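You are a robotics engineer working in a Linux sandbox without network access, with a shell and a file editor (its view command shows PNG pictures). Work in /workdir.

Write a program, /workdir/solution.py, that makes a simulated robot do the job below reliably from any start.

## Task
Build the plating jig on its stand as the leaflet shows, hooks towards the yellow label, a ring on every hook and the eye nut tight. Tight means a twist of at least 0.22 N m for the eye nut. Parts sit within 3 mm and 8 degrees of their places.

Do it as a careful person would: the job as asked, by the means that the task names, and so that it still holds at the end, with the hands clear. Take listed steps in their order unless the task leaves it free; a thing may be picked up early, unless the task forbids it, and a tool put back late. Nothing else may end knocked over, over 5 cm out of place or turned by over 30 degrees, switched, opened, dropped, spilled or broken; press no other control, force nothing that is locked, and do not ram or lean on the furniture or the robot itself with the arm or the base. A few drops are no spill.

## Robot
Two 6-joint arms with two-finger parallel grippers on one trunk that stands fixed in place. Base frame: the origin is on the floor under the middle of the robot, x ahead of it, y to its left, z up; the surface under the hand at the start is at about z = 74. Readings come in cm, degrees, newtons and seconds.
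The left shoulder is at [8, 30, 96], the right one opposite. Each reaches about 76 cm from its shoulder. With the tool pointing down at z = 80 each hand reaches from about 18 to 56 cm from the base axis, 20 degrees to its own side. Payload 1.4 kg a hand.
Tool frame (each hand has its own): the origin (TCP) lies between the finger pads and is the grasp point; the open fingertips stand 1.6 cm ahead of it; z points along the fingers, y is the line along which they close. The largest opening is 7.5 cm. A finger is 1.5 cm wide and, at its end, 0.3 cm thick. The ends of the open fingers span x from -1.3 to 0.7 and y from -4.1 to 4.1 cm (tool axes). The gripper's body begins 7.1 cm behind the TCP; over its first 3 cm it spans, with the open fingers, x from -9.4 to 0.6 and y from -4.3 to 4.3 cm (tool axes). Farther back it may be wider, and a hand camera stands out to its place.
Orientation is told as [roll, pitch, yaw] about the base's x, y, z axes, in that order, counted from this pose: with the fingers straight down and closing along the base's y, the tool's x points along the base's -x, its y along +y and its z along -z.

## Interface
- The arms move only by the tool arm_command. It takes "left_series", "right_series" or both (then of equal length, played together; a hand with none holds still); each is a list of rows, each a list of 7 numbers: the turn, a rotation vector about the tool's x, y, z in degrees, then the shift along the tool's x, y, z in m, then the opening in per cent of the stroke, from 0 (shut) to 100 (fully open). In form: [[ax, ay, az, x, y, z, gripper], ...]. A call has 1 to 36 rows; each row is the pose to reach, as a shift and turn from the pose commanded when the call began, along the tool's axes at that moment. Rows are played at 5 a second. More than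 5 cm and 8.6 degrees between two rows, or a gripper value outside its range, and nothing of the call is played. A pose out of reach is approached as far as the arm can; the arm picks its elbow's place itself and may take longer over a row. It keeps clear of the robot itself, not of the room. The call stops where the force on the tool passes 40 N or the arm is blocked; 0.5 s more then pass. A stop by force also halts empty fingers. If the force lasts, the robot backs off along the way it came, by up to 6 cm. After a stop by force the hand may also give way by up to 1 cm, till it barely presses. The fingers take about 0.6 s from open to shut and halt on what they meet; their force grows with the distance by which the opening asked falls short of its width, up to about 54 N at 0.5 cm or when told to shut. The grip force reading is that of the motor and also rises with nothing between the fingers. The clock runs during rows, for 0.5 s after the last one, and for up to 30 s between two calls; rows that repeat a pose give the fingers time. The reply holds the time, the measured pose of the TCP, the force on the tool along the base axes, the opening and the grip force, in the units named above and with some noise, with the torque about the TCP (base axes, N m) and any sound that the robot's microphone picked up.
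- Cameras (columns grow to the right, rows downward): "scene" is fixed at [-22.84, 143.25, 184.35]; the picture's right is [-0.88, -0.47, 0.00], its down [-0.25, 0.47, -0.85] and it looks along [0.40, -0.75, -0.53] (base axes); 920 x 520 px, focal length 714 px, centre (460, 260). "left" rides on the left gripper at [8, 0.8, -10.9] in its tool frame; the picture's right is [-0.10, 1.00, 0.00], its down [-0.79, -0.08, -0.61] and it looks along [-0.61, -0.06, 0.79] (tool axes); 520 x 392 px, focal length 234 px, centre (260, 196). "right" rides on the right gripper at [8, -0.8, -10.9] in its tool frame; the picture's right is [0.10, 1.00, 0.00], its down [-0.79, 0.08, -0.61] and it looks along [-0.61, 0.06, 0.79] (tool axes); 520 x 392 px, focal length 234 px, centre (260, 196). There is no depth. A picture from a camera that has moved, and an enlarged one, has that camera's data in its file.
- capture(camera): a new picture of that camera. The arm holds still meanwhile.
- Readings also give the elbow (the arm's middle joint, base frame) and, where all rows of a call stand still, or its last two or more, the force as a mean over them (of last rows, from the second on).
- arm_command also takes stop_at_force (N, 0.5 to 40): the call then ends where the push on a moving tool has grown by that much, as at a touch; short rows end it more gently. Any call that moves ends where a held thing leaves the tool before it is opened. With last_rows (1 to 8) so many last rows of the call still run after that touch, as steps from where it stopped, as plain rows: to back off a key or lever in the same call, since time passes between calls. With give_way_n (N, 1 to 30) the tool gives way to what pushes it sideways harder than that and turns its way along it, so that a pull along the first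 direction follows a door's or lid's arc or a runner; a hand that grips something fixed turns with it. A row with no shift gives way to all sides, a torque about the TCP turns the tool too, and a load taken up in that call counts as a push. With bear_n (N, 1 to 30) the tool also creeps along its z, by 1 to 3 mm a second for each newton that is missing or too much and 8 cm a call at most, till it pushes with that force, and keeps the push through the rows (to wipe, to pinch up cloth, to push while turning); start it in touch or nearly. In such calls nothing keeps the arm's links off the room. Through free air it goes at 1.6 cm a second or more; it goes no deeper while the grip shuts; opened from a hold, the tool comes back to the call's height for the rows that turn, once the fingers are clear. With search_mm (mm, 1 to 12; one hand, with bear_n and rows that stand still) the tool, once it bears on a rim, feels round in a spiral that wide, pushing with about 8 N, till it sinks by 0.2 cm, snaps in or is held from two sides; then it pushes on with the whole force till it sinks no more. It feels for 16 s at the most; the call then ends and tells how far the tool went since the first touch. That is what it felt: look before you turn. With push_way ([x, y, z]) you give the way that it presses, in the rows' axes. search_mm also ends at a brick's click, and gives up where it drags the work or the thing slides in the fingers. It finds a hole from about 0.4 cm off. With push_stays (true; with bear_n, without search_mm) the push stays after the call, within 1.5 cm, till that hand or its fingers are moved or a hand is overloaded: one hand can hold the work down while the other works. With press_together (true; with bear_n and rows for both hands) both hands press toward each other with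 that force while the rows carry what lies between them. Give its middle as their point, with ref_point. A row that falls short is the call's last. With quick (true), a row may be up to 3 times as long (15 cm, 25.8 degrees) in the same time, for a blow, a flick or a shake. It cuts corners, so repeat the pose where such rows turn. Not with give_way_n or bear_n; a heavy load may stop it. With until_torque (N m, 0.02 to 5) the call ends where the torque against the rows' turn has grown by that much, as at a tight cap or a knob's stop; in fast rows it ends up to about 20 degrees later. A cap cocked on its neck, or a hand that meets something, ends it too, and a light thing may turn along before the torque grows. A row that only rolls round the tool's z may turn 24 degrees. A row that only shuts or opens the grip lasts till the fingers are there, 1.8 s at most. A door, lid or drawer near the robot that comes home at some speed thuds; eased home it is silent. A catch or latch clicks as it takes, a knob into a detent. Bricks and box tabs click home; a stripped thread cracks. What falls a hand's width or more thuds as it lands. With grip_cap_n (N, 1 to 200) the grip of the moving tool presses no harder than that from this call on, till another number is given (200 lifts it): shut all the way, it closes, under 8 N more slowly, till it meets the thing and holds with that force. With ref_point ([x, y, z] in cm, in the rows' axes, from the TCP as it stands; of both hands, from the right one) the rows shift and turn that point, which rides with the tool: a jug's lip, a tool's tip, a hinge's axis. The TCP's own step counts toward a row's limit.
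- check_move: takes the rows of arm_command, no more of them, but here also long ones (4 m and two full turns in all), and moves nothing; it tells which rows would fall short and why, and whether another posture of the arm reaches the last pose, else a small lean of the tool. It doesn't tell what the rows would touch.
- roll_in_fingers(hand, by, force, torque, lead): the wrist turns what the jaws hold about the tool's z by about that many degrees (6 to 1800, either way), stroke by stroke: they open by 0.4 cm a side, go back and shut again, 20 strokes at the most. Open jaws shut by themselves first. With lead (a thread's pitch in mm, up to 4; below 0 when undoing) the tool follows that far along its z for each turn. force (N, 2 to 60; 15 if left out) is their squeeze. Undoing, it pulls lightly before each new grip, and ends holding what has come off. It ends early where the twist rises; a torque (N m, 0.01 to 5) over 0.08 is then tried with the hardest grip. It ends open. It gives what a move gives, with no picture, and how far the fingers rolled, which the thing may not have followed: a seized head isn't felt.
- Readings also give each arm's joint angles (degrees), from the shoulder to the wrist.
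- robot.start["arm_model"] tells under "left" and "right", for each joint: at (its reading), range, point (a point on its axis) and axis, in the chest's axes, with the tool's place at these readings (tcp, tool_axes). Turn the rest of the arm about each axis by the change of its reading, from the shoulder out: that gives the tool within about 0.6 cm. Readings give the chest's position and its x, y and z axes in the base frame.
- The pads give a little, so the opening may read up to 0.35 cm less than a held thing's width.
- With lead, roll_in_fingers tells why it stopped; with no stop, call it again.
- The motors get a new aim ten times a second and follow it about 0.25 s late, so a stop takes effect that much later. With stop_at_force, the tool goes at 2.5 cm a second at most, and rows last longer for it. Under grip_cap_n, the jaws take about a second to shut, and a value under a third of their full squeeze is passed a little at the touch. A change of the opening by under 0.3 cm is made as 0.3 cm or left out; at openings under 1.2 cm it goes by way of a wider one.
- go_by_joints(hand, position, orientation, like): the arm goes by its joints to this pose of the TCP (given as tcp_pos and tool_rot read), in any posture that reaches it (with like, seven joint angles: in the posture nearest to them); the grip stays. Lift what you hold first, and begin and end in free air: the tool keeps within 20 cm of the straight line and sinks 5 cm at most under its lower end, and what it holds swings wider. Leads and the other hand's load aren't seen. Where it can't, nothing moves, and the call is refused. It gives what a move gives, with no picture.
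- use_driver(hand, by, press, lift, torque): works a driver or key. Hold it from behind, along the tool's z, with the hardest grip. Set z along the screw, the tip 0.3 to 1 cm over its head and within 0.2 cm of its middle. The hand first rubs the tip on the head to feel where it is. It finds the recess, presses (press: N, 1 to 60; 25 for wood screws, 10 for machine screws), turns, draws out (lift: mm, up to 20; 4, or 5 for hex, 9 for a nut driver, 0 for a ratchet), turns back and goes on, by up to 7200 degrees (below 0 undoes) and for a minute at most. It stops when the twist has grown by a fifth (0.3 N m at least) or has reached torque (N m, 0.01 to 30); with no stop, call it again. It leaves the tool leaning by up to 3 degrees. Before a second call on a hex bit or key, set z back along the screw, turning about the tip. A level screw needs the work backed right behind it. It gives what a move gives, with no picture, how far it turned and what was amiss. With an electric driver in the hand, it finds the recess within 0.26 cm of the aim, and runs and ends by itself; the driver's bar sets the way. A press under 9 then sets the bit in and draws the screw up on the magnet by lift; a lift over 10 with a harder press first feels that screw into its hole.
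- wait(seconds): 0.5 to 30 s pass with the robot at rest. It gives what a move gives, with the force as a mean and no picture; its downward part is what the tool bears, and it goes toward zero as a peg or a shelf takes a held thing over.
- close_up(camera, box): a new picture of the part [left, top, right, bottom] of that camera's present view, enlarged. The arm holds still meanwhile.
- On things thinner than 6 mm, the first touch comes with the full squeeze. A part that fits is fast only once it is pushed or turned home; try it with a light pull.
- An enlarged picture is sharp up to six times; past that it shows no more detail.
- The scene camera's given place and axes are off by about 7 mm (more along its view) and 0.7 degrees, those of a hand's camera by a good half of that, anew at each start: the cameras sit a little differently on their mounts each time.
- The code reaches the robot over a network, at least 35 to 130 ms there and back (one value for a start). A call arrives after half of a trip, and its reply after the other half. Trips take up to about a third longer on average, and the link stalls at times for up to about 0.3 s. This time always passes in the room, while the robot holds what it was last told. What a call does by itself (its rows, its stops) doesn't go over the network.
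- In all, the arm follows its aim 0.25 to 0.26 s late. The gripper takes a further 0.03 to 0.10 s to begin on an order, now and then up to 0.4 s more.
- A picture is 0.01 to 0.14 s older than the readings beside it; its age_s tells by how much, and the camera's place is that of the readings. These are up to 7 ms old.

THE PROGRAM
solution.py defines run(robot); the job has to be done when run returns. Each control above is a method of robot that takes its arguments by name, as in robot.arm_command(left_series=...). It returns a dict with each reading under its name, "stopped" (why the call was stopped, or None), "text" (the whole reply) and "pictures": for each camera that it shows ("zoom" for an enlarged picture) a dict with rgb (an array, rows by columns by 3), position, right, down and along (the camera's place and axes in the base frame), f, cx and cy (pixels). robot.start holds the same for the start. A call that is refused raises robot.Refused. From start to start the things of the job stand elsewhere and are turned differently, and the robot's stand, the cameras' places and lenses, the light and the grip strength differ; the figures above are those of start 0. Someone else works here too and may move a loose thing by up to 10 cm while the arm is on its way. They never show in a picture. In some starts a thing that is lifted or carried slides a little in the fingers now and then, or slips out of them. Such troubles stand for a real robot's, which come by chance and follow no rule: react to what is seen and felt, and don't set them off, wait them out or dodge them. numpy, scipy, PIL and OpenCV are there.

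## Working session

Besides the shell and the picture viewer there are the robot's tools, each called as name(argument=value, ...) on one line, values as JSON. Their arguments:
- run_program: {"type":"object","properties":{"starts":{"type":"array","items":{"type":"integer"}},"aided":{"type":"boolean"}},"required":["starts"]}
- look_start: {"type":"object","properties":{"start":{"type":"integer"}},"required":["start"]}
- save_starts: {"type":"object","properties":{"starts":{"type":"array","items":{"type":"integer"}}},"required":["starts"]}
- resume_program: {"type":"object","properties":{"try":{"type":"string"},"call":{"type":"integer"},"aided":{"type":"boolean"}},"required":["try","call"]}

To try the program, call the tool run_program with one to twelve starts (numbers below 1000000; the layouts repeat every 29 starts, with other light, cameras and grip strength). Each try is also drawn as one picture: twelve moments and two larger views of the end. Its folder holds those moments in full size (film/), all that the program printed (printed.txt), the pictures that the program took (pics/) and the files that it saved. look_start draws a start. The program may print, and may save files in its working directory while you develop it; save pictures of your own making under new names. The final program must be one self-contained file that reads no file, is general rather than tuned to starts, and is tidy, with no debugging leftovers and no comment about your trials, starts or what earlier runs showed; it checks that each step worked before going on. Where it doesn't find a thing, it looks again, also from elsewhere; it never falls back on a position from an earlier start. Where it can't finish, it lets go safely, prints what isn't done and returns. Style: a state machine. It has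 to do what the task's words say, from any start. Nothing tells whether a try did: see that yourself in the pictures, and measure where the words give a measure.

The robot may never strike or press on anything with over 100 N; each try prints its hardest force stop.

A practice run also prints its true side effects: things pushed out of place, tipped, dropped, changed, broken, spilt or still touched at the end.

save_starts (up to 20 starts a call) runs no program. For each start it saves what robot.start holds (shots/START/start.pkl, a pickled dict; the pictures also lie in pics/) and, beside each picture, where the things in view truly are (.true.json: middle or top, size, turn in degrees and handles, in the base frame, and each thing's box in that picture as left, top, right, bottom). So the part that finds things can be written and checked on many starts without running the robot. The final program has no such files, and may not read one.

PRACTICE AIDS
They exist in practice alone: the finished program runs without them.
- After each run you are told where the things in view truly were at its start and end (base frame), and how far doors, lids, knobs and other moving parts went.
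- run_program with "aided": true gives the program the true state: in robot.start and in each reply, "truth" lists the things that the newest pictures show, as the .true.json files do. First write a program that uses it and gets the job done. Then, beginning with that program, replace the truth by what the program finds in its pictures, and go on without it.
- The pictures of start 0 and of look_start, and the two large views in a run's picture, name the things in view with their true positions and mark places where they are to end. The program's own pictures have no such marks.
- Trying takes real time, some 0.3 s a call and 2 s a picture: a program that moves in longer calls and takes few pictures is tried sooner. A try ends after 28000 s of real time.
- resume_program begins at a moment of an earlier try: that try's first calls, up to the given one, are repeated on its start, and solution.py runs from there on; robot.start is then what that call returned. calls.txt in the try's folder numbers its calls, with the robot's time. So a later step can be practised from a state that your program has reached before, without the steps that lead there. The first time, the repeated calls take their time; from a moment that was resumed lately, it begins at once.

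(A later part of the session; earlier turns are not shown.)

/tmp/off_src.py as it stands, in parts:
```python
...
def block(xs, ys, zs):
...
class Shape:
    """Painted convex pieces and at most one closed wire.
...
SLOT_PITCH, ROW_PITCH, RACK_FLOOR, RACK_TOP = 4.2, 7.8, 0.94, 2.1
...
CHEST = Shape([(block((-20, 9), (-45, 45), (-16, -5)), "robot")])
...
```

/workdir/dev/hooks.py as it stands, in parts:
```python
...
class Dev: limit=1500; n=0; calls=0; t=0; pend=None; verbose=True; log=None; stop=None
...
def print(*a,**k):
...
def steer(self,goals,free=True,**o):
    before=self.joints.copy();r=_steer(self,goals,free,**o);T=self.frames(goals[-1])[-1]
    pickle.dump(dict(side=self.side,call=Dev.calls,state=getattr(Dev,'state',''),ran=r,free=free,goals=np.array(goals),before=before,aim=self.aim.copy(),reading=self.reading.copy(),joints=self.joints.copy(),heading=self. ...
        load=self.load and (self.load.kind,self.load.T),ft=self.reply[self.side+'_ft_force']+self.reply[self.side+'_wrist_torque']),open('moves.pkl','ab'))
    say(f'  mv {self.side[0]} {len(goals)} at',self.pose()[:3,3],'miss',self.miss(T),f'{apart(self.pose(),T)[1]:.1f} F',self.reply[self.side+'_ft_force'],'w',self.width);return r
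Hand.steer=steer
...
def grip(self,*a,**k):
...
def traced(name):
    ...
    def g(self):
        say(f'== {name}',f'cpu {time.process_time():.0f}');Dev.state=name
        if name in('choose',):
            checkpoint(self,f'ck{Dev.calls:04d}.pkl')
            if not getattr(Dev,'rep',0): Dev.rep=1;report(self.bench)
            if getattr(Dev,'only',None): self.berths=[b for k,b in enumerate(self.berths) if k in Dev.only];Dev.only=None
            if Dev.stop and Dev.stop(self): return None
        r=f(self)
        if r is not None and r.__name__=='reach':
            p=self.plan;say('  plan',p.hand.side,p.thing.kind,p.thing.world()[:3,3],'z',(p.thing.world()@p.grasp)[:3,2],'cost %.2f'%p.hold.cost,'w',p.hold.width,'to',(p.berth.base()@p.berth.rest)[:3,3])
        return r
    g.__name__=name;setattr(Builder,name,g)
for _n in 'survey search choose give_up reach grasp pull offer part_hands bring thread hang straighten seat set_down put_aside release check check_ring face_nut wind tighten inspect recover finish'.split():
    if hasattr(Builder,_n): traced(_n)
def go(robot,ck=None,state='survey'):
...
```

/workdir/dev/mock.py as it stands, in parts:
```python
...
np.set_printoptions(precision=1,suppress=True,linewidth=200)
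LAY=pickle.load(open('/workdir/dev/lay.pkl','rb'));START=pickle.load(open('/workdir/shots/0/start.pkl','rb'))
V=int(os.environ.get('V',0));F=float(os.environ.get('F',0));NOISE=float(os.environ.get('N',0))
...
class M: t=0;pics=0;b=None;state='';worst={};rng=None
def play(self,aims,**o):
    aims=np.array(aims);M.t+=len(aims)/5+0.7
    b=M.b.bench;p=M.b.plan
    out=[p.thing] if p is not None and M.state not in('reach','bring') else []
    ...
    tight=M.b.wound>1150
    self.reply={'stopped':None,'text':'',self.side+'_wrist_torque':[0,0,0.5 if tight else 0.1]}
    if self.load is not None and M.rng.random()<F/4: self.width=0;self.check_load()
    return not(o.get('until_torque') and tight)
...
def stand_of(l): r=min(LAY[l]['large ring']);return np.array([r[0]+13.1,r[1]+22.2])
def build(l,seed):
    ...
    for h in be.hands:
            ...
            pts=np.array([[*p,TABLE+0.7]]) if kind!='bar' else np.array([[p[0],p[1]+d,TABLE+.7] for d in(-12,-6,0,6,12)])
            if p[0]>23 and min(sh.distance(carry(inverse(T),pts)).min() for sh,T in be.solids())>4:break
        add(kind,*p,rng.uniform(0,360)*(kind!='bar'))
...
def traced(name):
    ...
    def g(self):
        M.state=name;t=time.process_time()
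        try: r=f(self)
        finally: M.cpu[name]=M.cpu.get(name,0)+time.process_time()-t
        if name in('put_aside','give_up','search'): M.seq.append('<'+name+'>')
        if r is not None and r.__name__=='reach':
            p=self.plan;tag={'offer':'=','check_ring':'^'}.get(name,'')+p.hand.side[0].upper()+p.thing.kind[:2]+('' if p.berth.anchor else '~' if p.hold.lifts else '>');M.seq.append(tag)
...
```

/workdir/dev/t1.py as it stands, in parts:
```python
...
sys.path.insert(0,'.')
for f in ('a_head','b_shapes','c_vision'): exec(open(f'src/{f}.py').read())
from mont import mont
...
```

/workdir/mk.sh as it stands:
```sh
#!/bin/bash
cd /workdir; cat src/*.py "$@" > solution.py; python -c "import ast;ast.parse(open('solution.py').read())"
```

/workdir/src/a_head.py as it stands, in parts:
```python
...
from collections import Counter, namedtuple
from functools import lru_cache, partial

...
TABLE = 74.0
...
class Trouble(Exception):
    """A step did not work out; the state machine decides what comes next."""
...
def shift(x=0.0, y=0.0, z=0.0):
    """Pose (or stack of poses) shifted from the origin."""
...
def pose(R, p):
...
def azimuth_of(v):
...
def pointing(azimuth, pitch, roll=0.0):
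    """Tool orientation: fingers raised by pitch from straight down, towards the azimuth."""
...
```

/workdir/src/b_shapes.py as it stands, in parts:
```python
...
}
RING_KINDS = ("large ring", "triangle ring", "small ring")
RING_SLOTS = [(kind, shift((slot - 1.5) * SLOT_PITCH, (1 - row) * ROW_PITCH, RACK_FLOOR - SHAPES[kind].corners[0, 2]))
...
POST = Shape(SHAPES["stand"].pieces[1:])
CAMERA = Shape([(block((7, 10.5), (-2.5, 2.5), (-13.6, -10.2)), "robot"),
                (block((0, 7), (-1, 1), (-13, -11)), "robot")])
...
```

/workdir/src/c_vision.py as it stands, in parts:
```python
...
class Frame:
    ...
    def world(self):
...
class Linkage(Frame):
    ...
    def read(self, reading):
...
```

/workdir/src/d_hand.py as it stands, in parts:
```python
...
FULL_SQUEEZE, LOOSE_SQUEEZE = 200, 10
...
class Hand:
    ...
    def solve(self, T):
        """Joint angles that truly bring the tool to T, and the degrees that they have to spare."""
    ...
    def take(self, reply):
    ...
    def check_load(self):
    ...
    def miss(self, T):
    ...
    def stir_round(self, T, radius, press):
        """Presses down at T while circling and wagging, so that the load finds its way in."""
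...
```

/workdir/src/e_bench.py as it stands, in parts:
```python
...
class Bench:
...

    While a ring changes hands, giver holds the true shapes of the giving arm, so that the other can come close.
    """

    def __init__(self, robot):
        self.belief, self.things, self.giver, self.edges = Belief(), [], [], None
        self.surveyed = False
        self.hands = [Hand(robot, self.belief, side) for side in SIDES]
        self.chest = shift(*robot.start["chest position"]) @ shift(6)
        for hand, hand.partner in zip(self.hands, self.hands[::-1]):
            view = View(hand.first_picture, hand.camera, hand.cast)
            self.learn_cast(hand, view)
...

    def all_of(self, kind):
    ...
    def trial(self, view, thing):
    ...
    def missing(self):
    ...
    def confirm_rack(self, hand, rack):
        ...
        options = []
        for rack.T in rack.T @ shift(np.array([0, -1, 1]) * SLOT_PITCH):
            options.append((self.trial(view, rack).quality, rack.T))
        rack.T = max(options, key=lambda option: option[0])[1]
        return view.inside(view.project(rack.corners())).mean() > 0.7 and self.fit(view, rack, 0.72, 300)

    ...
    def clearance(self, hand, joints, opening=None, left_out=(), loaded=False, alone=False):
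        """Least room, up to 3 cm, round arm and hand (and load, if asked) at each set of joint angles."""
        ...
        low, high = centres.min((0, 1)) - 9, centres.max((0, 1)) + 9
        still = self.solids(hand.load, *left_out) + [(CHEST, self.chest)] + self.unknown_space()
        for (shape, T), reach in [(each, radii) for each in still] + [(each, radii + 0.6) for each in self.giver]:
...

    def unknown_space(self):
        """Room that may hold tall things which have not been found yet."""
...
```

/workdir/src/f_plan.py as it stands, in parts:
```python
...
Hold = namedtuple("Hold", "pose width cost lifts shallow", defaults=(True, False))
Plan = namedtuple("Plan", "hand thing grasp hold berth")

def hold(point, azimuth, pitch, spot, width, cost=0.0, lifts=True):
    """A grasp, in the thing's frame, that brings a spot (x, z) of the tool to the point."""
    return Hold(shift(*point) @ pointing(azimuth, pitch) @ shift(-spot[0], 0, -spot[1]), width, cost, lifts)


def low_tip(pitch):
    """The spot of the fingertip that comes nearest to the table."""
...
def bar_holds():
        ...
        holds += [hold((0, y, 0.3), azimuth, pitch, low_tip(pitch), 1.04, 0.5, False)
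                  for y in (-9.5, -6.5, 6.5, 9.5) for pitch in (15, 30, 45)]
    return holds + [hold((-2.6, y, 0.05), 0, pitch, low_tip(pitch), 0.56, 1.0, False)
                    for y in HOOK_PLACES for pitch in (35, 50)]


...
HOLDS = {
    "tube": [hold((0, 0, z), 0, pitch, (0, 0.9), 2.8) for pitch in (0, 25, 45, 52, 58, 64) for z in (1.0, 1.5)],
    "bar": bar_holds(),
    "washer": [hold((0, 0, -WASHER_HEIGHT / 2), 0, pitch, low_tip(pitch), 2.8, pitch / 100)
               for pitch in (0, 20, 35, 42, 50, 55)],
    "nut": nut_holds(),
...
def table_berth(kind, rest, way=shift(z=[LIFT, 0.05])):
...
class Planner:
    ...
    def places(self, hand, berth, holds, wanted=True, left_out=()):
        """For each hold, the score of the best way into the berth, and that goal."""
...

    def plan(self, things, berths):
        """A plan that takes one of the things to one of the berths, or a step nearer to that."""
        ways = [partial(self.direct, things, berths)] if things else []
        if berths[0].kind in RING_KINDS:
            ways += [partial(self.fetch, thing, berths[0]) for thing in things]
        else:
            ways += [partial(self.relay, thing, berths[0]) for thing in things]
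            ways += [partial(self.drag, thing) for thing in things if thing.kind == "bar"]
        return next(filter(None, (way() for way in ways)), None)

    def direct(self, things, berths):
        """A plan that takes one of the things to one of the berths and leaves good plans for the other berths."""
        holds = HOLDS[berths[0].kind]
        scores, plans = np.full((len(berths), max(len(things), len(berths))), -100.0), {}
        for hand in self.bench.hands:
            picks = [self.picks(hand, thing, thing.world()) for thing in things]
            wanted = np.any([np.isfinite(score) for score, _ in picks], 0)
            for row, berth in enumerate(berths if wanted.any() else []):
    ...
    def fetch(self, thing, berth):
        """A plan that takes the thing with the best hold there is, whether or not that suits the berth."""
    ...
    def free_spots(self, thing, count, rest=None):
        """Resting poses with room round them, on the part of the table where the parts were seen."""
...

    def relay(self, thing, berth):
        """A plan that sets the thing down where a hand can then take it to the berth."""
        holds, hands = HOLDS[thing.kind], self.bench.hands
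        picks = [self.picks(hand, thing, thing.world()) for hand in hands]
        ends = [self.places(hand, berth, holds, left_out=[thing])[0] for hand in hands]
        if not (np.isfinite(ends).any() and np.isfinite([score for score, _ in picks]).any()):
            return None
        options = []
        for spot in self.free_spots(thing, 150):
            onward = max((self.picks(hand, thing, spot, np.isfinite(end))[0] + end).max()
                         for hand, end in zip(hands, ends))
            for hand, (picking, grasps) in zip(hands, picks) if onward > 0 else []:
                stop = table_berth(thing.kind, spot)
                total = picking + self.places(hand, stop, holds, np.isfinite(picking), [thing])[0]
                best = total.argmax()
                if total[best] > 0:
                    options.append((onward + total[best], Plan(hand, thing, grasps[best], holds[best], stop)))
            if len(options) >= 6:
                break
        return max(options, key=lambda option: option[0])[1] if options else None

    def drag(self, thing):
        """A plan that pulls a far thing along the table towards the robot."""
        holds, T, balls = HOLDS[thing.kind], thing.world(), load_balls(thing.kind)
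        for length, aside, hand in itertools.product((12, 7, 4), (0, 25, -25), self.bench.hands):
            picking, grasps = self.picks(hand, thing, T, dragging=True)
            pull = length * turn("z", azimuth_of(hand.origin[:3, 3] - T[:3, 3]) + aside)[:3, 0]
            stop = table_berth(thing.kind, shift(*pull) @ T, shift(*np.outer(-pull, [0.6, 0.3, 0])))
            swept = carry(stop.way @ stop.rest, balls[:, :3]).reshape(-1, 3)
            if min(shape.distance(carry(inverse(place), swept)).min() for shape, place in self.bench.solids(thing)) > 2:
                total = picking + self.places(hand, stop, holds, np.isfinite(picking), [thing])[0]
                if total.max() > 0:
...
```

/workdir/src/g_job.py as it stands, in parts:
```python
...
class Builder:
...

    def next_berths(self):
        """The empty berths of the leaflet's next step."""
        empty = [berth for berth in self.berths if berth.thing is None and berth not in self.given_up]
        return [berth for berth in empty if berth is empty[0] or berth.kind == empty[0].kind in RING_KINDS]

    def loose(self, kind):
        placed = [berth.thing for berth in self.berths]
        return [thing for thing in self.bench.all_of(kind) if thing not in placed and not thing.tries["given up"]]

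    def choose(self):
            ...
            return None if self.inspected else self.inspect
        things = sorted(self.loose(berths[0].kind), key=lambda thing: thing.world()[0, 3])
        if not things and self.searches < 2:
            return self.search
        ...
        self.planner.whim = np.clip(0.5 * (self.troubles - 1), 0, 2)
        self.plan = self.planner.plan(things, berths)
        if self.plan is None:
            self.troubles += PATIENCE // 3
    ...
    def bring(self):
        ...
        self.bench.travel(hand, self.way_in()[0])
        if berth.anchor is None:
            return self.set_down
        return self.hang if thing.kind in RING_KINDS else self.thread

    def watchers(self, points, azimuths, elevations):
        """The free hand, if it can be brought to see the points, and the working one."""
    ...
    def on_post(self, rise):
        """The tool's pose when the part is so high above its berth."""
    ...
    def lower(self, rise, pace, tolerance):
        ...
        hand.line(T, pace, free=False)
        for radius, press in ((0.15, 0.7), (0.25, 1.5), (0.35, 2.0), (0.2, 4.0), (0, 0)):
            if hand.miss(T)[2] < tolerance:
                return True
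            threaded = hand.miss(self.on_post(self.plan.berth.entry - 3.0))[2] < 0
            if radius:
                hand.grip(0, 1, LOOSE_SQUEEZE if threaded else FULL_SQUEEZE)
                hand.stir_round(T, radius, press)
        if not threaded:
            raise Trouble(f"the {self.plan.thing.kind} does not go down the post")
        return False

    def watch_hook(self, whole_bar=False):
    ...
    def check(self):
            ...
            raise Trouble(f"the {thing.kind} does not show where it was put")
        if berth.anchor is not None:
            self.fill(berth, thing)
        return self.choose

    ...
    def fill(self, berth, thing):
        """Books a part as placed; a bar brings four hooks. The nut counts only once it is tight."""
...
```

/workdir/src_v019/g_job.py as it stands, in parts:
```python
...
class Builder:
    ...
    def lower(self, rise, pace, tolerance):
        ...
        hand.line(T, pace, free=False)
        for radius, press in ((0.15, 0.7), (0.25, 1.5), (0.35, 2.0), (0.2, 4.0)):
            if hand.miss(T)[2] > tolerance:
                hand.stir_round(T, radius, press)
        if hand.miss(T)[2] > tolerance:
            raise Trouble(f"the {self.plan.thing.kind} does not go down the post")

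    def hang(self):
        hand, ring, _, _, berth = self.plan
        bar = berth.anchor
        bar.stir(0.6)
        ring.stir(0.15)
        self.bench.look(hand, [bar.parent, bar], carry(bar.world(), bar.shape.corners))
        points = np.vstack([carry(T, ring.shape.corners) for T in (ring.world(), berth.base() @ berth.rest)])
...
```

```bash
cd /workdir; cat > /tmp/e2.py <<'EOF'
import sys;sys.path.insert(0,'/workdir/dev');from ed import sub
sub('g_job','''        for radius, press in ((0.15, 0.7), (0.25, 1.5), (0.35, 2.0), (0.2, 4.0), (0, 0)):
            if hand.miss(T)[2] < tolerance:
                return True
            threaded = hand.miss(self.on_post(self.plan.berth.entry - 3.0))[2] < 0
            if radius:
                hand.grip(0, 1, LOOSE_SQUEEZE if threaded else FULL_SQUEEZE)
                hand.stir_round(T, radius, press)
        if not threaded:
            raise Trouble(f"the {self.plan.thing.kind} does not go down the post")
        return False
''','''        for radius, press in ((0.15, 0.7), (0.25, 1.5), (0.35, 2.0), (0.2, 4.0)):
            if hand.miss(T)[2] > tolerance:
                if self.past_shoulder():
                    hand.grip(0, 1, LOOSE_SQUEEZE)
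                hand.stir_round(T, radius, press)
        if hand.miss(T)[2] > tolerance and not self.past_shoulder():
            raise Trouble(f"the {self.plan.thing.kind} does not go down the post")
        return hand.miss(T)[2] <= tolerance

    def past_shoulder(self):
        return self.plan.hand.miss(self.on_post(self.plan.berth.entry - 3.0))[2] < 0
''')
sub('e_bench','''        for hand, hand.partner in zip(self.hands, self.hands[::-1]):
            view''','''        self.hands[0].partner, self.hands[1].partner = self.hands[::-1]
        for hand in self.hands:
            view''')
sub('e_bench','''        for rack.T in rack.T @ shift(np.array([0, -1, 1]) * SLOT_PITCH):
            options.append((self.trial(view, rack).quality, rack.T))
''','''        for T in rack.T @ shift(np.array([0, -1, 1]) * SLOT_PITCH):
            rack.T = T
            options.append((self.trial(view, rack).quality, T))
''')
# --- tidy ahead
sub('b_shapes','''CAMERA = Shape(''','''JIG = Shape([(block((-6, 2.5), (-14.5, 14.5), (0, 25.5)), "unknown")])
CAMERA = Shape(''')
sub('e_bench','''    While a ring changes hands, giver holds the true shapes of the giving arm, so that the other can come close.
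''','''    While a ring changes hands, giver holds the true shapes of the giving arm, so that the other can come close.
    While later steps are weighed, foreseen holds the room that the finished jig will take.
''')
sub('e_bench','''        self.surveyed = False
''','''        self.surveyed, self.foreseen = False, []
''')
sub('e_bench','[(CHEST, self.chest)] + self.unknown_space()','[(CHEST, self.chest)] + self.unknown_space() + self.foreseen')
sub('f_plan','''def hold(point, azimuth, pitch, spot, width, cost=0.0, lifts=True):
    """A grasp, in the thing's frame, that brings a spot (x, z) of the tool to the point."""
    return Hold(shift(*point) @ pointing(azimuth, pitch) @ shift(-spot[0], 0, -spot[1]), width, cost, lifts)
''','''def hold(point, azimuth, pitch, spot, width, cost=0.0, lifts=True, roll=0.0):
    """A grasp, in the thing's frame, that brings a spot (x, z) of the tool to the point."""
    return Hold(shift(*point) @ pointing(azimuth, pitch, roll) @ shift(-spot[0], 0, -spot[1]), width, cost, lifts)
''')
sub('f_plan','''    return holds + [hold((-2.6, y, 0.05), 0, pitch, low_tip(pitch), 0.56, 1.0, False)
                    for y in HOOK_PLACES for pitch in (35, 50)]
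''','''    pinches = ((-2.6, 0.05, 35, 0, 1), (-2.6, 0.05, 50, 0, 1), (-3.1, 0.25, 52, 0, 2), (-3.0, 0.6, 56, 25, 3),
               (-3.0, 0.6, 56, -25, 3))
    return holds + [hold((x, y, z), 0, pitch, low_tip(pitch), 0.56, cost, False, roll)
                    for y in HOOK_PLACES for x, z, pitch, roll, cost in pinches]
''')
sub('f_plan','''    def plan(self, things, berths):
        """A plan that takes one of the things to one of the berths, or a step nearer to that."""
        ways = [partial(self.direct, things, berths)] if things else []
        if berths[0].kind in RING_KINDS:
            ways += [partial(self.fetch, thing, berths[0]) for thing in things]
        else:
            ways += [partial(self.relay, thing, berths[0]) for thing in things]
            ways += [partial(self.drag, thing) for thing in things if thing.kind == "bar"]
        return next(filter(None, (way() for way in ways)), None)

    def direct(self, things, berths):
        """A plan that takes one of the things to one of the berths and leaves good plans for the other berths."""
''','''    def later_picks(self, hand, thing, T, wanted=True):
        """The scores that the holds will have once the jig stands."""
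        self.bench.foreseen = [(JIG, stand.world()) for stand in self.bench.all_of("stand")]
        scores = self.picks(hand, thing, T, wanted)[0]
        self.bench.foreseen = []
        return scores

    def hemmed_in(self, thing):
        """Whether neither hand could lift the thing once the jig stands."""
        return not any(np.isfinite(self.later_picks(hand, thing, thing.world())).any() for hand in self.bench.hands)

    def ring_plans(self, rings, berths):
        """Plans, best first and None where there is none, that take one of the rings to a hook or on its way."""
        yield self.direct(rings, berths)
        yield from (self.fetch(ring, berths[0]) for ring in rings)

    def stack_plans(self, parts, berths):
        """Plans, best first and None where there is none, that lead to a part in the first of the post's berths.

        Parts that the jig would hem in are used first, or are moved out before the next bar goes on.
        """
        kind, berth_for = berths[0].kind, {berth.kind: berth for berth in berths[::-1]}
        hemmed = [part for part in parts if part.kind in berth_for and part.tries["moved"] < 5 and self.hemmed_in(part)]
        first = self.direct([part for part in hemmed if part.kind == kind], berths[:1])
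        for part in hemmed if kind == "bar" else []:
            if first is None or part is not first.thing:
                yield self.relay(part, berth_for[part.kind]) or self.drag(part)
        yield first
        parts = [part for part in parts if part.kind == kind]
        yield self.direct(parts, berths[:1])
        yield from (self.relay(part, berths[0]) for part in parts)
        yield from (self.drag(part) for part in parts)

    def direct(self, things, berths):
        """A plan that takes one of the things to one of the berths and leaves good plans for the other berths."""
''')
sub('f_plan','''        for hand in self.bench.hands:
            picks = [self.picks(hand, thing, thing.world()) for thing in things]
''','''        for hand in self.bench.hands if things else []:
            picks = [self.picks(hand, thing, thing.world()) for thing in things]
''')
sub('f_plan','''            onward = max((self.picks(hand, thing, spot, np.isfinite(end))[0] + end).max()
''','''            onward = max((self.later_picks(hand, thing, spot, np.isfinite(end)) + end).max()
''')
sub('f_plan','''        for length, aside, hand in itertools.product((12, 7, 4), (0, 25, -25), self.bench.hands):
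''','''        for length, aside, hand in itertools.product((12, 7, 4), (0, 25, -25, 50, -50), self.bench.hands):
''')
sub('g_job','''    def next_berths(self):
        """The empty berths of the leaflet's next step."""
        empty = [berth for berth in self.berths if berth.thing is None and berth not in self.given_up]
''','''    def empty_berths(self):
        return [berth for berth in self.berths if berth.thing is None and berth not in self.given_up]

    def next_berths(self):
        """The empty berths of the leaflet's next step."""
        empty = self.empty_berths()
''')
sub('g_job','''    def loose(self, kind):
        placed = [berth.thing for berth in self.berths]
        return [thing for thing in self.bench.all_of(kind) if thing not in placed and not thing.tries["given up"]]
''','''    def loose(self, *kinds):
        """The parts of these kinds that are still to be used, nearest first."""
        placed = [berth.thing for berth in self.berths]
        parts = [thing for kind in kinds for thing in self.bench.all_of(kind)
                 if thing not in placed and not thing.tries["given up"]]
        return sorted(parts, key=lambda thing: thing.world()[0, 3])
''')
sub('g_job','''        things = sorted(self.loose(berths[0].kind), key=lambda thing: thing.world()[0, 3])
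''','''        things = self.loose(berths[0].kind)
''')
sub('g_job','''        self.plan = self.planner.plan(things, berths)
''','''        plans = (self.planner.ring_plans(things, berths) if berths[0].kind in RING_KINDS else
                 self.planner.stack_plans(self.loose(*STACK_KINDS), self.empty_berths()))
        self.plan = next(filter(None, plans), None)
''')
sub('b_shapes','''RING_KINDS = (''','''STACK_KINDS = ("tube", "bar", "washer", "nut")
RING_KINDS = (''')
sub('g_job','''        if berth.anchor is not None:
            self.fill(berth, thing)
''','''        if berth.anchor is None:
            thing.tries["moved"] += 1
        else:
            self.fill(berth, thing)
''')
sub('a_head','from functools import lru_cache, partial','from functools import lru_cache')
sub('/workdir/dev/mock.py','''    if self.load is not None and M.rng.random()<F/4: self.width=0;self.check_load()''','''    if self.load is not None and M.rng.random()<F/4: self.width=0;self.check_load()''')
sub('/workdir/dev/mock.py',"bring thread hang","bring thread slide hang")
sub('/workdir/dev/hooks.py',"bring thread hang","bring thread slide hang")
sub('/workdir/dev/hooks.py',"""'w',self.width);return r""","""'w',self.width,self.reply[self.side+'_grasp_force']);return r""")
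EOF
python /tmp/e2.py; grep -n "partial" src/*.py; (timeout 550 python dev/mock.py 23 8 10 25 28 > /tmp/m1.txt 2>&1 &) ; timeout 550 python dev/mock.py 5 7 12 15 24 > /tmp/m2.txt 2>&1; sleep 5; cat /tmp/m1.txt /tmp/m2.txt
```

```text
--- 23 [54.5  8.5]
The jig is built.
Ltu Rwa~ Lba> Lba Rla Lla Lla Rla Ltu Lba Rtr Ltr Ltr Rtr Ltu Lba~ Lba Rsm Rsm Lsm Rsm Lwa Lnu | t 1029 pics 235 {'seat': (np.float64(-0.2), 'tr')} {'choose': 31, 'reach': 11, 'bring': 25}
--- 8 [54.5 18.5]
The jig is built.
Ltu Lba> Lba~ Lba Lla Rla Lla Rla Ltu Lba~ Lba Rtr Rtr Rtr Ltr Ltu Lba~ Lba Rsm Rsm Lsm Lsm Lwa Lnu | t 1052 pics 237 {'seat': (np.float64(-0.05), 'tr')} {'choose': 43, 'reach': 13, 'bring': 25}
--- 10 [54.5 13.5]
The jig is built.
Ltu Ltu~ Lba~ Lba Lla Rla Lla Rla Ltu Lba~ Lba Rtr Rtr Ltr Rtr Ltu Lba~ Lba Rsm Rsm Lsm Rsm Lwa Lnu | t 1058 pics 242 {'seat': (np.float64(-0.05), 'tr')} {'choose': 40, 'reach': 13, 'bring': 20}
--- 5 [49.5 23.5]
Not done: 1 x bar, 1 x washer, 1 x nut
Ltu Ltu~ Lba~ Lba Rla Lla Lla Lla Ltu Lba Rtr Rtr Ltr Ltr Ltu <give_up> | t 615 pics 140 {'seat': (np.float64(-0.05), 'tr')} {'choose': 25, 'reach': 10, 'bring': 14}
--- 7 [54.5 13.5]
The jig is built.
Ltu Lba Lla Rla Lla Rla Ltu Lba~ Lba Rtr Rtr Ltr Rtr Ltu Lba~ Lba Rsm Rsm Lsm Rsm Lwa Lnu | t 1012 pics 231 {'seat': (np.float64(-0.05), 'tr')} {'choose': 33, 'reach': 8, 'bring': 14}
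--- 12 [59.5  3.5]
The jig is built.
Ltu Lba Rla Rla Lla Lla Ltu Lba Rtr Rtr Rtr Rtr =Ltr Ltu Lba Rsm Rsm Rsm Rsm =Lsm Lwa Lnu | t 1037 pics 230 {} {'choose': 18, 'reach': 17, 'bring': 13}
--- 15 [49.5 23.5]
The jig is built.
Ltu Lba> Lba Rla Lla Lla Lla Ltu Lba~ Lba Rtr Rtr Ltr Ltr Ltu Lba~ Lba Rsm Rsm Lsm Lsm Lwa Lnu | t 1039 pics 225 {'seat': (np.float64(-0.24), 'la'), 'release': (np.float64(-0.29), 'la')} {'choose': 41, 'reach': 10, 'bring': 31}
--- 24 [59.5  8.5]
Not done: 1 x nut
Ltu Lba> Lba Lla Rla Rla Lla Ltu Lba Rtr Rtr Rtr Rtr =Ltr Ltu Lba Rsm Rsm Rsm Lsm Lwa <give_up> | t 760 pics 199 {'seat': (np.float64(-0.05), 'tr')} {'choose': 20, 'reach': 15, 'bring': 14}
```

```bash
cd /workdir; sleep 100; cat /tmp/m1.txt | tail -6; cat > /tmp/q1.py <<'EOF'
import sys;sys.argv=sys.argv[:1];sys.path.insert(0,'/workdir/dev')
from mock import *
import mock
for l in (5,24):
    b=build(l,l);print(l,stand_of(l))
    for t in b.loose(*STACK_KINDS): print(t.kind,t.world()[:3,3],round(azimuth_of(t.world()[:,0])),b.planner.hemmed_in(t),[np.isfinite(b.planner.picks(h,t,t.world(),dragging=True)[0]).sum() for h in b.bench.hands])
    print([ (t.world()[:3,3]) for t in b.bench.all_of('leaflet')])
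EOF
python /tmp/q1.py
```

```text
--- 25 [54.5 13.5]
The jig is built.
Ltu Lba~ Lba Lla Rla Lla Rla Ltu Lba Rtr Rtr Ltr Rtr Ltu Lba~ Lba Rsm Rsm Lsm Rsm Lwa Lnu | t 1010 pics 232 {'seat': (np.float64(-0.05), 'tr')} {'choose': 33, 'reach': 12, 'bring': 24}
--- 28 [49.5 43.5]
Not done: 1 x bar, 1 x washer, 1 x nut
Ltu Lba> Lba> Lba> Lba Lla Lla Lla Lla Ltu Lba Ltr Ltr Ltr Ltr Ltu <give_up> | t 518 pics 112 {} {'choose': 27, 'reach': 5, 'bring': 19}
5 [49.5 23.5]
nut [25.7  5.9 74. ] 19 False [np.int64(4), np.int64(5)]
tube [28.2 13.8 77. ] -115 False [np.int64(11), np.int64(11)]
bar [29.3 58.5 74. ] 176 False [np.int64(20), np.int64(0)]
washer [31.3  8.4 74.2] -174 False [np.int64(4), np.int64(4)]
bar [43.8 55.4 74. ] -4 False [np.int64(30), np.int64(0)]
tube [57.  22.1 77. ] -47 True [np.int64(11), np.int64(1)]
tube [58.5 14.6 77. ] -152 True [np.int64(9), np.int64(5)]
bar [69.5 49.1 74. ] 157 True [np.int64(0), np.int64(0)]
[array([63., -2., 74.])]
24 [59.5  8.5]
tube [34.6 42.5 77. ] -4 False [np.int64(11), np.int64(0)]
tube [36.  26.8 77. ] 144 False [np.int64(11), np.int64(7)]
tube [44.2  8.8 77. ] -109 False [np.int64(11), np.int64(9)]
bar [45.  37.6 74. ] 4 False [np.int64(34), np.int64(0)]
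washer [52.4 -4.1 74.2] 146 False [np.int64(3), np.int64(5)]
bar [53.  35.1 74. ] 1 False [np.int64(37), np.int64(0)]
bar [78.6 39.  74. ] -7 True [np.int64(3), np.int64(0)]
nut [83.  17.2 74. ] -153 True [np.int64(0), np.int64(0)]
[array([71.5, -8.5, 74. ])]
```

```bash
cd /workdir; cat > /tmp/q2.py <<'EOF'
import sys;sys.argv=sys.argv[:1];sys.path.insert(0,'/workdir/dev')
from mock import *
b=build(5,5);h=b.bench.hands[0]
for pitch in (0,15,30,40,45,50,53,56,60):
    for aside in (0,25,50):
        r=np.arange(40,85,0.25);T=shift(6+r,30,TABLE+0.3)@pointing(aside,pitch)@shift(-low_tip(pitch)[0],0,-1.6)
        j,sp=h.solve(T);c=b.bench.clearance(h,j,3.0,left_out=b.bench.things,alone=True)
        print(pitch,aside,r[sp>3].max(),r[sp>0].max(),round(c[sp>3][-1],2),end=' | ')
    print()
for l in range(29):
    s=stand_of(l)
    print(l,s,'bars',[(round(np.hypot(x-6,y-30)),round(a-np.degrees(np.arctan2(y-30,x-6)))) for x,y,a in LAY[l]['hook bar']],'tubes',[(round(min(np.hypot(x-6,y-30),np.hypot(x-6,y+30)))) for x,y,a in LAY[l]['spacer tube']],list(LAY[l].keys()) if l==0 else '')
print(LAY[5]['hook bar'],LAY[28]['hook bar'])
EOF
python /tmp/q2.py
```

```text
0 0 48.25 48.5 0.78 | 0 25 48.5 49.0 0.78 | 0 50 49.75 50.0 0.78 | 
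15 0 54.75 55.0 0.74 | 15 25 54.5 54.75 0.74 | 15 50 54.0 54.25 0.74 | 
30 0 61.0 61.5 0.83 | 30 25 60.25 60.75 0.83 | 30 50 58.0 58.25 0.83 | 
40 0 65.25 65.75 0.84 | 40 25 64.25 64.5 0.84 | 40 50 60.5 61.0 0.84 | 
45 0 67.25 67.75 0.84 | 45 25 66.0 66.25 0.84 | 45 50 61.75 62.25 0.84 | 
50 0 69.0 69.5 0.8 | 50 25 67.5 68.0 0.8 | 50 50 63.0 63.25 0.8 | 
53 0 70.0 70.5 -0.02 | 53 25 68.5 69.0 -0.02 | 53 50 63.5 64.0 -0.02 | 
56 0 71.0 71.5 -0.85 | 56 25 69.5 69.75 -0.85 | 56 50 64.25 64.75 -0.85 | 
60 0 72.25 72.5 -1.95 | 60 25 70.5 70.75 -1.95 | 60 50 65.0 65.5 -1.95 | 
0 [59.5  8.5] bars [(30, -110), (46, 87), (66, -44)] tubes [41, 65, 42] ['spacer tube', 'hook bar', 'large ring', 'triangle ring', 'small ring']
1 [54.5 18.5] bars [(36, -123), (49, 54), (62, -152)] tubes [39, 36, 32] 
2 [49.5 18.5] bars [(63, 66), (39, 66), (45, -102)] tubes [34, 28, 47] 
3 [54.5  8.5] bars [(29, 44), (42, -117), (56, -32)] tubes [42, 36, 30] 
4 [54.5  8.5] bars [(27, -103), (40, 78), (56, 111)] tubes [30, 25, 40] 
5 [49.5 23.5] bars [(37, 37), (45, -129), (67, 51)] tubes [27, 55, 52] 
6 [54.5  8.5] bars [(25, 73), (32, -96), (61, 22)] tubes [43, 42, 45] 
7 [54.5 13.5] bars [(34, -109), (44, -101), (57, 67)] tubes [35, 45, 26] 
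8 [54.5 18.5] bars [(33, 82), (56, 20), (60, -15)] tubes [54, 44, 31] 
9 [49.5  8.5] bars [(37, -101), (62, -104), (45, -97)] tubes [41, 35, 46] 
10 [54.5 13.5] bars [(31, 33), (47, 72), (58, 79)] tubes [47, 63, 50] 
11 [49.5 13.5] bars [(26, 46), (37, -95), (61, 3)] tubes [67, 37, 32] 
12 [59.5  3.5] bars [(33, -118), (44, -89), (64, -72)] tubes [35, 44, 51] 
13 [54.5  3.5] bars [(33, 79), (43, -97), (67, 172)] tubes [27, 65] 
14 [44.5 18.5] bars [(19, -101), (37, -121), (45, 95)] tubes [30, 45, 51] 
15 [49.5 23.5] bars [(25, 47), (48, -113), (56, 95)] tubes [30, 18, 36] 
16 [59.5  3.5] bars [(36, 98), (46, -89), (66, -11)] tubes [40, 51, 37] 
17 [49.5 13.5] bars [(27, -107), (39, 87), (57, 79)] tubes [56, 34, 30] 
18 [54.5  8.5] bars [(31, -94), (47, 79), (61, 58)] tubes [48, 26, 43] 
19 [49.5 18.5] bars [(30, -126), (44, 60), (66, -80)] tubes [28, 32, 33] 
20 [59.5 13.5] bars [(32, -97), (54, 4), (71, -79)] tubes [43, 43, 49] 
21 [54.5 18.5] bars [(37, -107), (47, -116), (53, -99)] tubes [60, 38, 37] 
22 [49.5 23.5] bars [(37, 42), (38, 61), (54, 118)] tubes [25, 27, 29] 
23 [54.5  8.5] bars [(29, -141), (41, -104), (70, -19)] tubes [44, 37, 55] 
24 [59.5  8.5] bars [(39, -97), (46, -95), (72, -104)] tubes [31, 30, 44] 
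25 [54.5 13.5] bars [(38, 56), (41, -102), (59, -9)] tubes [49, 28, 57] 
26 [49.5 23.5] bars [(39, -156), (68, 108), (51, 81)] tubes [32, 25] 
27 [54.5 18.5] bars [(30, -128), (41, -106), (62, -160)] tubes [59, 46, 43] 
28 [49.5 43.5] bars [(53, -124), (67, -140), (73, 10)] tubes [34, 27, 55] 
[[30.4, 58.4, 86.0], [42.7, 55.5, -94.0], [70.6, 48.7, 67.0]] [[31.0, 76.5, -62.0], [47.5, 82.7, -88.0], [66.2, 71.5, 45.0]]
```

```bash
cd /workdir; cat > /tmp/e3.py <<'EOF'
import sys;sys.path.insert(0,'/workdir/dev');from ed import sub
sub('f_plan','''                  for y in (-9.5, -6.5, 6.5, 9.5) for pitch in (15, 30, 45)]
''','''                  for y in (-9.5, -6.5, 6.5, 9.5) for pitch in (15, 30, 45)]
        holds += [hold((0, math.copysign(10, -azimuth), 0.3), azimuth + skew, 50, low_tip(50), 1.04, cost, False)
                  for skew, cost in ((0, 1), (14, 3), (-14, 3), (27, 5), (-27, 5))]
''')
sub('/workdir/dev/mock.py',"if p[0]>23 and","if p[0]>23 and (kind=='bar' or min(np.hypot(p[0]-6,p[1]-30),np.hypot(p[0]-6,p[1]+30))<67) and")
EOF
python /tmp/e3.py; (V=1 timeout 550 python dev/mock.py 28 > /tmp/m1.txt 2>&1 &) ; timeout 550 python dev/mock.py 5 24 > /tmp/m2.txt 2>&1; cat /tmp/m1.txt /tmp/m2.txt
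```

```text
--- 28 [49.5 43.5]
Ltu [39.6 34.4 77. ] [ 0.7 -0.5 -0.5] 0.0 [49.5 43.5 78.6] t 0
Lba> [48.6 82.7 74. ] [ 0.6  0.  -0.8] 1 [45.8 71.1 74. ] t 39
Lba> [65.4 72.3 74. ] [ 0.5  0.5 -0.7] 0.5 [59.7 68.3 74. ] t 59
Lba> [59.7 68.3 74. ] [ 0.5  0.5 -0.7] 0.5 [57.7 64.8 74. ] t 76
Lba [32. 77. 74.] [ 0.7  0.4 -0.6] 0.2 [49.5 43.5 81.6] t 89
Lla [49.  21.3 77.3] [ 0.  -0.3 -1. ] 0.29752066115702475 [47.  31.5 80.1] t 125
Lla [40.6 21.3 77.3] [-0.1 -0.5 -0.9] 0.36002066115702475 [47.  47.5 80.1] t 158
Lla [44.8 21.3 77.3] [ 0.2 -0.1 -1. ] 0.3955578512396694 [47.  39.5 80.1] t 197
Lla [36.4 21.3 77.3] [-0.2 -0.5 -0.8] 0.5475206611570247 [47.  55.5 80.1] t 227
Ltu [58.9 45.3 77. ] [ 0.2  0.8 -0.5] 0.0 [49.5 43.5 86.2] t 264
Lba [45.8 71.1 74. ] [ 0.7  0.  -0.7] 0.2 [49.5 43.5 89.2] t 301
Ltr [40.6 13.5 76.7] [ 0.3 -0.8 -0.5] 0.3625 [47.  31.5 87.6] t 334
Ltr [36.4 13.5 76.7] [-0.  -0.6 -0.8] 0.3330578512396694 [47.  55.5 87.6] t 370
Ltr [44.8 13.5 76.7] [ 0. -0. -1.] 0.5975206611570247 [47.  39.5 87.6] t 406
Ltr [49.  13.5 76.7] [ 0. -0. -1.] 0.5975206611570247 [47.  47.5 87.6] t 438
Ltu [28.7 15.3 77. ] [-0.1 -0.7 -0.7] 0.0 [49.5 43.5 93.8] t 475
Not done: 1 x bar, 1 x washer, 1 x nut
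Ltu Lba> Lba> Lba> Lba Lla Lla Lla Lla Ltu Lba Ltr Ltr Ltr Ltr Ltu <give_up> | t 524 pics 111 {} {'choose': 24, 'reach': 5, 'bring': 19}
--- 5 [49.5 23.5]
Not done: 1 x bar, 1 x washer, 1 x nut
Ltu Ltu~ Lba~ Lba Rla Lla Lla Lla Ltu Lba Rtr Rtr Ltr Ltr Ltu <give_up> | t 613 pics 141 {'seat': (np.float64(-0.58), 'la'), 'release': (np.float64(-1.3), 'la')} {'choose': 24, 'reach': 10, 'bring': 23}
--- 24 [59.5  8.5]
The jig is built.
Ltu Lba> Lba Lla Rla Rla Lla Ltu Lba Rtr Rtr Rtr Rtr =Ltr Ltu Lba Rsm Rsm Rsm Lsm Lwa Lnu | t 1008 pics 223 {'seat': (np.float64(-0.05), 'tr')} {'choose': 20, 'reach': 10, 'bring': 13}
```

```bash
cd /workdir; cat > /tmp/q3.py <<'EOF'
import sys;sys.argv=sys.argv[:1];sys.path.insert(0,'/workdir/dev')
from mock import *
b=build(5,5);P=b.planner;h=b.bench.hands[0]
t=b.loose('bar')[-1];print(t.world()[:3,3],azimuth_of(t.world()[:,0]))
T=t.world()
for k,hd in enumerate(HOLDS['bar']):
    j,sp=h.solve(T@hd.pose)
    if sp>-8: print(k,hd.cost,hd.lifts,(hd.pose[:3,3]),round(float(sp),1),j,b.bench.clearance(h,j,hd.width+2,[t],alone=True))
b=build(28,28);P=b.planner;h=b.bench.hands[0]
t=b.loose('bar')[-1];t.T[:2,3]=57.7,64.8;print(t.world()[:3,3],azimuth_of(t.world()[:,0]))
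print(P.hemmed_in(t),np.flatnonzero(np.isfinite(P.picks(h,t,t.world())[0])),np.flatnonzero(np.isfinite(P.later_picks(h,t,t.world()))))
sp=P.free_spots(t,150);print(len(sp))
print(P.relay(t,b.berths[5]))
EOF
python /tmp/q3.py
```

```text
[69.5 49.1 74. ] 157.0
8 0.2 True [ 2.1 -0.   1.8] 2.1 [-24.4  81.6  31.9  27.6  55.6 -35. ] [0.8]
9 0.2 True [ 2.2 -0.   1.7] 6.4 [-25.   78.3  40.6  19.5  53.6 -33.8] [-0.1]
46 0.5 False [-0.  10.2  1.9] -1.2 [ -1.8  82.6  25.3  49.3 129.9  56.8] [0.8]
47 1 False [-0.  10.8  1.8] 6.0 [ -0.   76.7  39.7  38.6 134.8  56.5] [0.8]
49 3 False [ 0.2 10.8  1.8] 18.0 [ -1.5  65.8  63.8  13.8 126.9  39. ] [-0.8]
51 5 False [ 0.4 10.7  1.8] 23.7 [ -3.4  61.1  75.2  -0.  117.2  25.5] [-0.8]
[57.7 64.8 74. ] 135.0
True [34] []
77
None
```

```bash
cd /workdir; cat > /tmp/e4.py <<'EOF'
import sys;sys.path.insert(0,'/workdir/dev');from ed import sub
sub('f_plan','''azimuth + skew, 50, low_tip(50), 1.04, cost, False)
                  for skew, cost in ((0, 1), (14, 3), (-14, 3), (27, 5), (-27, 5))]
''','''azimuth + skew, pitch, low_tip(pitch), 1.04, cost, False)
                  for skew, pitch, cost in ((0, 50, 1), (14, 45, 3), (-14, 45, 3), (27, 42, 5), (-27, 42, 5))]
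''')
s=open('/workdir/src/f_plan.py').read()
a=s.index('    def relay(self');b=s.index('    def drag(self')
s=s[:a]+'''    def relay(self, thing, berth):
        """A plan that sets the thing down where a hand can then take it to the berth."""
        hands = self.bench.hands
        ends = [self.places(hand, berth, HOLDS[thing.kind], left_out=[thing])[0] for hand in hands]
        return self.move(thing, lambda spot: max((self.later_picks(hand, thing, spot, np.isfinite(end)) + end).max()
                                                 for hand, end in zip(hands, ends)))

    def bring_near(self, thing):
        """A plan that sets the thing down where clearly more holds reach it, or else drags it nearer."""
        def holds_at(T):
            return sum(np.isfinite(self.later_picks(hand, thing, T)).sum() for hand in self.bench.hands)

        needed = holds_at(thing.world()) + 2
        return self.move(thing, lambda spot: holds_at(spot) - needed) or self.drag(thing)

    def move(self, thing, worth):
        """A plan that sets the thing down on a free spot whose worth is above zero."""
        holds, hands, options = HOLDS[thing.kind], self.bench.hands, []
        picks = [self.picks(hand, thing, thing.world()) for hand in hands]
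        for spot in self.free_spots(thing, 150) if np.isfinite([score for score, _ in picks]).any() else []:
            onward, stop = worth(spot), table_berth(thing.kind, spot)
            for hand, (picking, grasps) in zip(hands, picks) if onward > 0 else []:
                total = picking + self.places(hand, stop, holds, np.isfinite(picking), [thing])[0]
                best = total.argmax()
                if total[best] > 0:
                    options.append((onward + total[best], Plan(hand, thing, grasps[best], holds[best], stop)))
            if len(options) >= 6:
                break
        return max(options, key=lambda option: option[0])[1] if options else None

'''+s[b:]
open('/workdir/src/f_plan.py','w').write(s)
sub('f_plan','or self.drag(part)\n','or self.bring_near(part)\n')
sub('f_plan','yield from (self.drag(part) for part in parts)','yield from (self.bring_near(part) for part in parts)')
EOF
python /tmp/e4.py; (V=1 timeout 550 python dev/mock.py 28 > /tmp/m1.txt 2>&1 &) ; V=1 timeout 550 python dev/mock.py 5 > /tmp/m2.txt 2>&1; sleep 10; cat /tmp/m1.txt /tmp/m2.txt | grep -v "^.\?[LR]\(la\|tr\|sm\)"
```

```text
--- 28 [49.5 43.5]
Ltu [39.6 34.4 77. ] [ 0.7 -0.5 -0.5] 0.0 [49.5 43.5 78.6] t 0
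Lba> [48.6 82.7 74. ] [ 0.6  0.  -0.8] 1 [45.8 71.1 74. ] t 39
Lba> [65.4 72.3 74. ] [ 0.5  0.5 -0.7] 0.5 [59.7 68.3 74. ] t 59
Lba~ [59.7 68.3 74. ] [ 0.5  0.5 -0.7] 0.0 [31.1 39.4 74. ] t 76
Lba [32. 77. 74.] [ 0.7  0.4 -0.6] 0.2 [49.5 43.5 81.6] t 100
Ltu [58.9 45.3 77. ] [ 0.2  0.8 -0.5] 0.0 [49.5 43.5 86.2] t 270
Lba [45.8 71.1 74. ] [ 0.7  0.  -0.7] 0.2 [49.5 43.5 89.2] t 307
Ltu [28.7 15.3 77. ] [-0.1 -0.7 -0.7] 0.0 [49.5 43.5 93.8] t 479
Lba~ [31.1 39.4 74. ] [ 0.2  0.4 -0.9] 0.0 [37.9 63.9 74. ] t 515
Lba [37.9 63.9 74. ] [ 0.1  0.7 -0.7] 0.2 [49.5 43.5 96.8] t 538
Lwa [32.8 53.8 74.2] [ 0.6 -0.2 -0.7] 0.42 [49.5 43.5 98.7] t 709
Lnu [26.5  0.5 74. ] [ 0.1 -0.6 -0.8] 0 [49.5 43.5 99.5] t 736
The jig is built.
Ltu Lba> Lba> Lba~ Lba Lla Lla Lla Lla Ltu Lba Ltr Ltr Ltr Ltr Ltu Lba~ Lba Rsm Lsm Lsm Lsm Lwa Lnu | t 981 pics 192 {} {'choose': 37, 'reach': 6, 'bring': 35}
--- 5 [49.5 23.5]
Ltu [58.5 14.6 77. ] [ 0.8  0.2 -0.5] 0.0 [49.5 23.5 78.6] t 0
Ltu~ [57.  22.1 77. ] [ 0.4  0.7 -0.5] 0.0 [60.6 34.4 77. ] t 45
Lba> [69.5 49.1 74. ] [ 0.4  0.6 -0.7] 3 [59.5 55.7 74. ] t 75
Lba~ [43.8 55.4 74. ] [ 0.   0.7 -0.7] 0.0 [46.8 54.5 74. ] t 95
Lba [46.8 54.5 74. ] [ 0.5 -0.6 -0.6] 0.2 [49.5 23.5 81.6] t 114
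Ltu [60.6 34.4 77. ] [ 0.5 -0.7 -0.5] 0.0 [49.5 23.5 86.2] t 318
Lba~ [29.3 58.5 74. ] [ 0.   0.7 -0.7] 0.0 [39.9 57.2 74. ] t 366
Lba [39.9 57.2 74. ] [ 0.1  0.7 -0.7] 0.2 [49.5 23.5 89.2] t 389
Ltu [28.2 13.8 77. ] [-0.  -0.7 -0.7] 0.0 [49.5 23.5 93.8] t 581
Lba~ [59.5 55.7 74. ] [ 0.3  0.7 -0.7] 0.0 [55.3 55.8 74. ] t 625
Lba [55.3 55.8 74. ] [ 0.4  0.6 -0.7] 0.2 [49.5 23.5 96.8] t 653
Lwa [31.3  8.4 74.2] [-0.2 -0.5 -0.8] 0.35 [49.5 23.5 98.7] t 818
Lnu [25.7  5.9 74. ] [ 0.2 -0.6 -0.8] 0 [49.5 23.5 99.5] t 851
The jig is built.
Ltu Ltu~ Lba> Lba~ Lba Rla Lla Lla Lla Ltu Lba~ Lba Rtr Rtr Ltr Ltr Ltu Lba~ Lba Rsm Rsm Lsm Lsm Lwa Lnu | t 1109 pics 236 {'pull': (np.float64(-0.38), 'ba'), 'seat': (np.float64(-0.05), 'tr')} {'choose': 51, 'reach': 13, 'bring': 30}
```

```bash
cd /workdir; cat > /tmp/e5.py <<'EOF'
import sys;sys.path.insert(0,'/workdir/dev');from ed import sub
sub('/workdir/dev/hooks.py',"""        r=f(self)
        if r is not None and r.__name__=='reach':""","""        try: r=f(self)
        except Trouble: raise
        except Exception: print('BUG',traceback.format_exc());raise
        if r is not None and r.__name__=='reach':""")
EOF
python /tmp/e5.py; cat > dev/x7.py <<'EOF'
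def run(robot):
    Dev.keep=1;Dev.limit=230
    Dev.stop=lambda b: Dev.t<150 and b.bench.missing() and not any(x.thing for x in b.berths)
    go(robot)
EOF
./mk.sh dev/hooks.py dev/x7.py; cp -r src /tmp/src_021; df -h /workdir | tail -1; du -sh runs
```

```text
/dev/vda        252G  3.0G   79G   4% /
1.4G	runs
```

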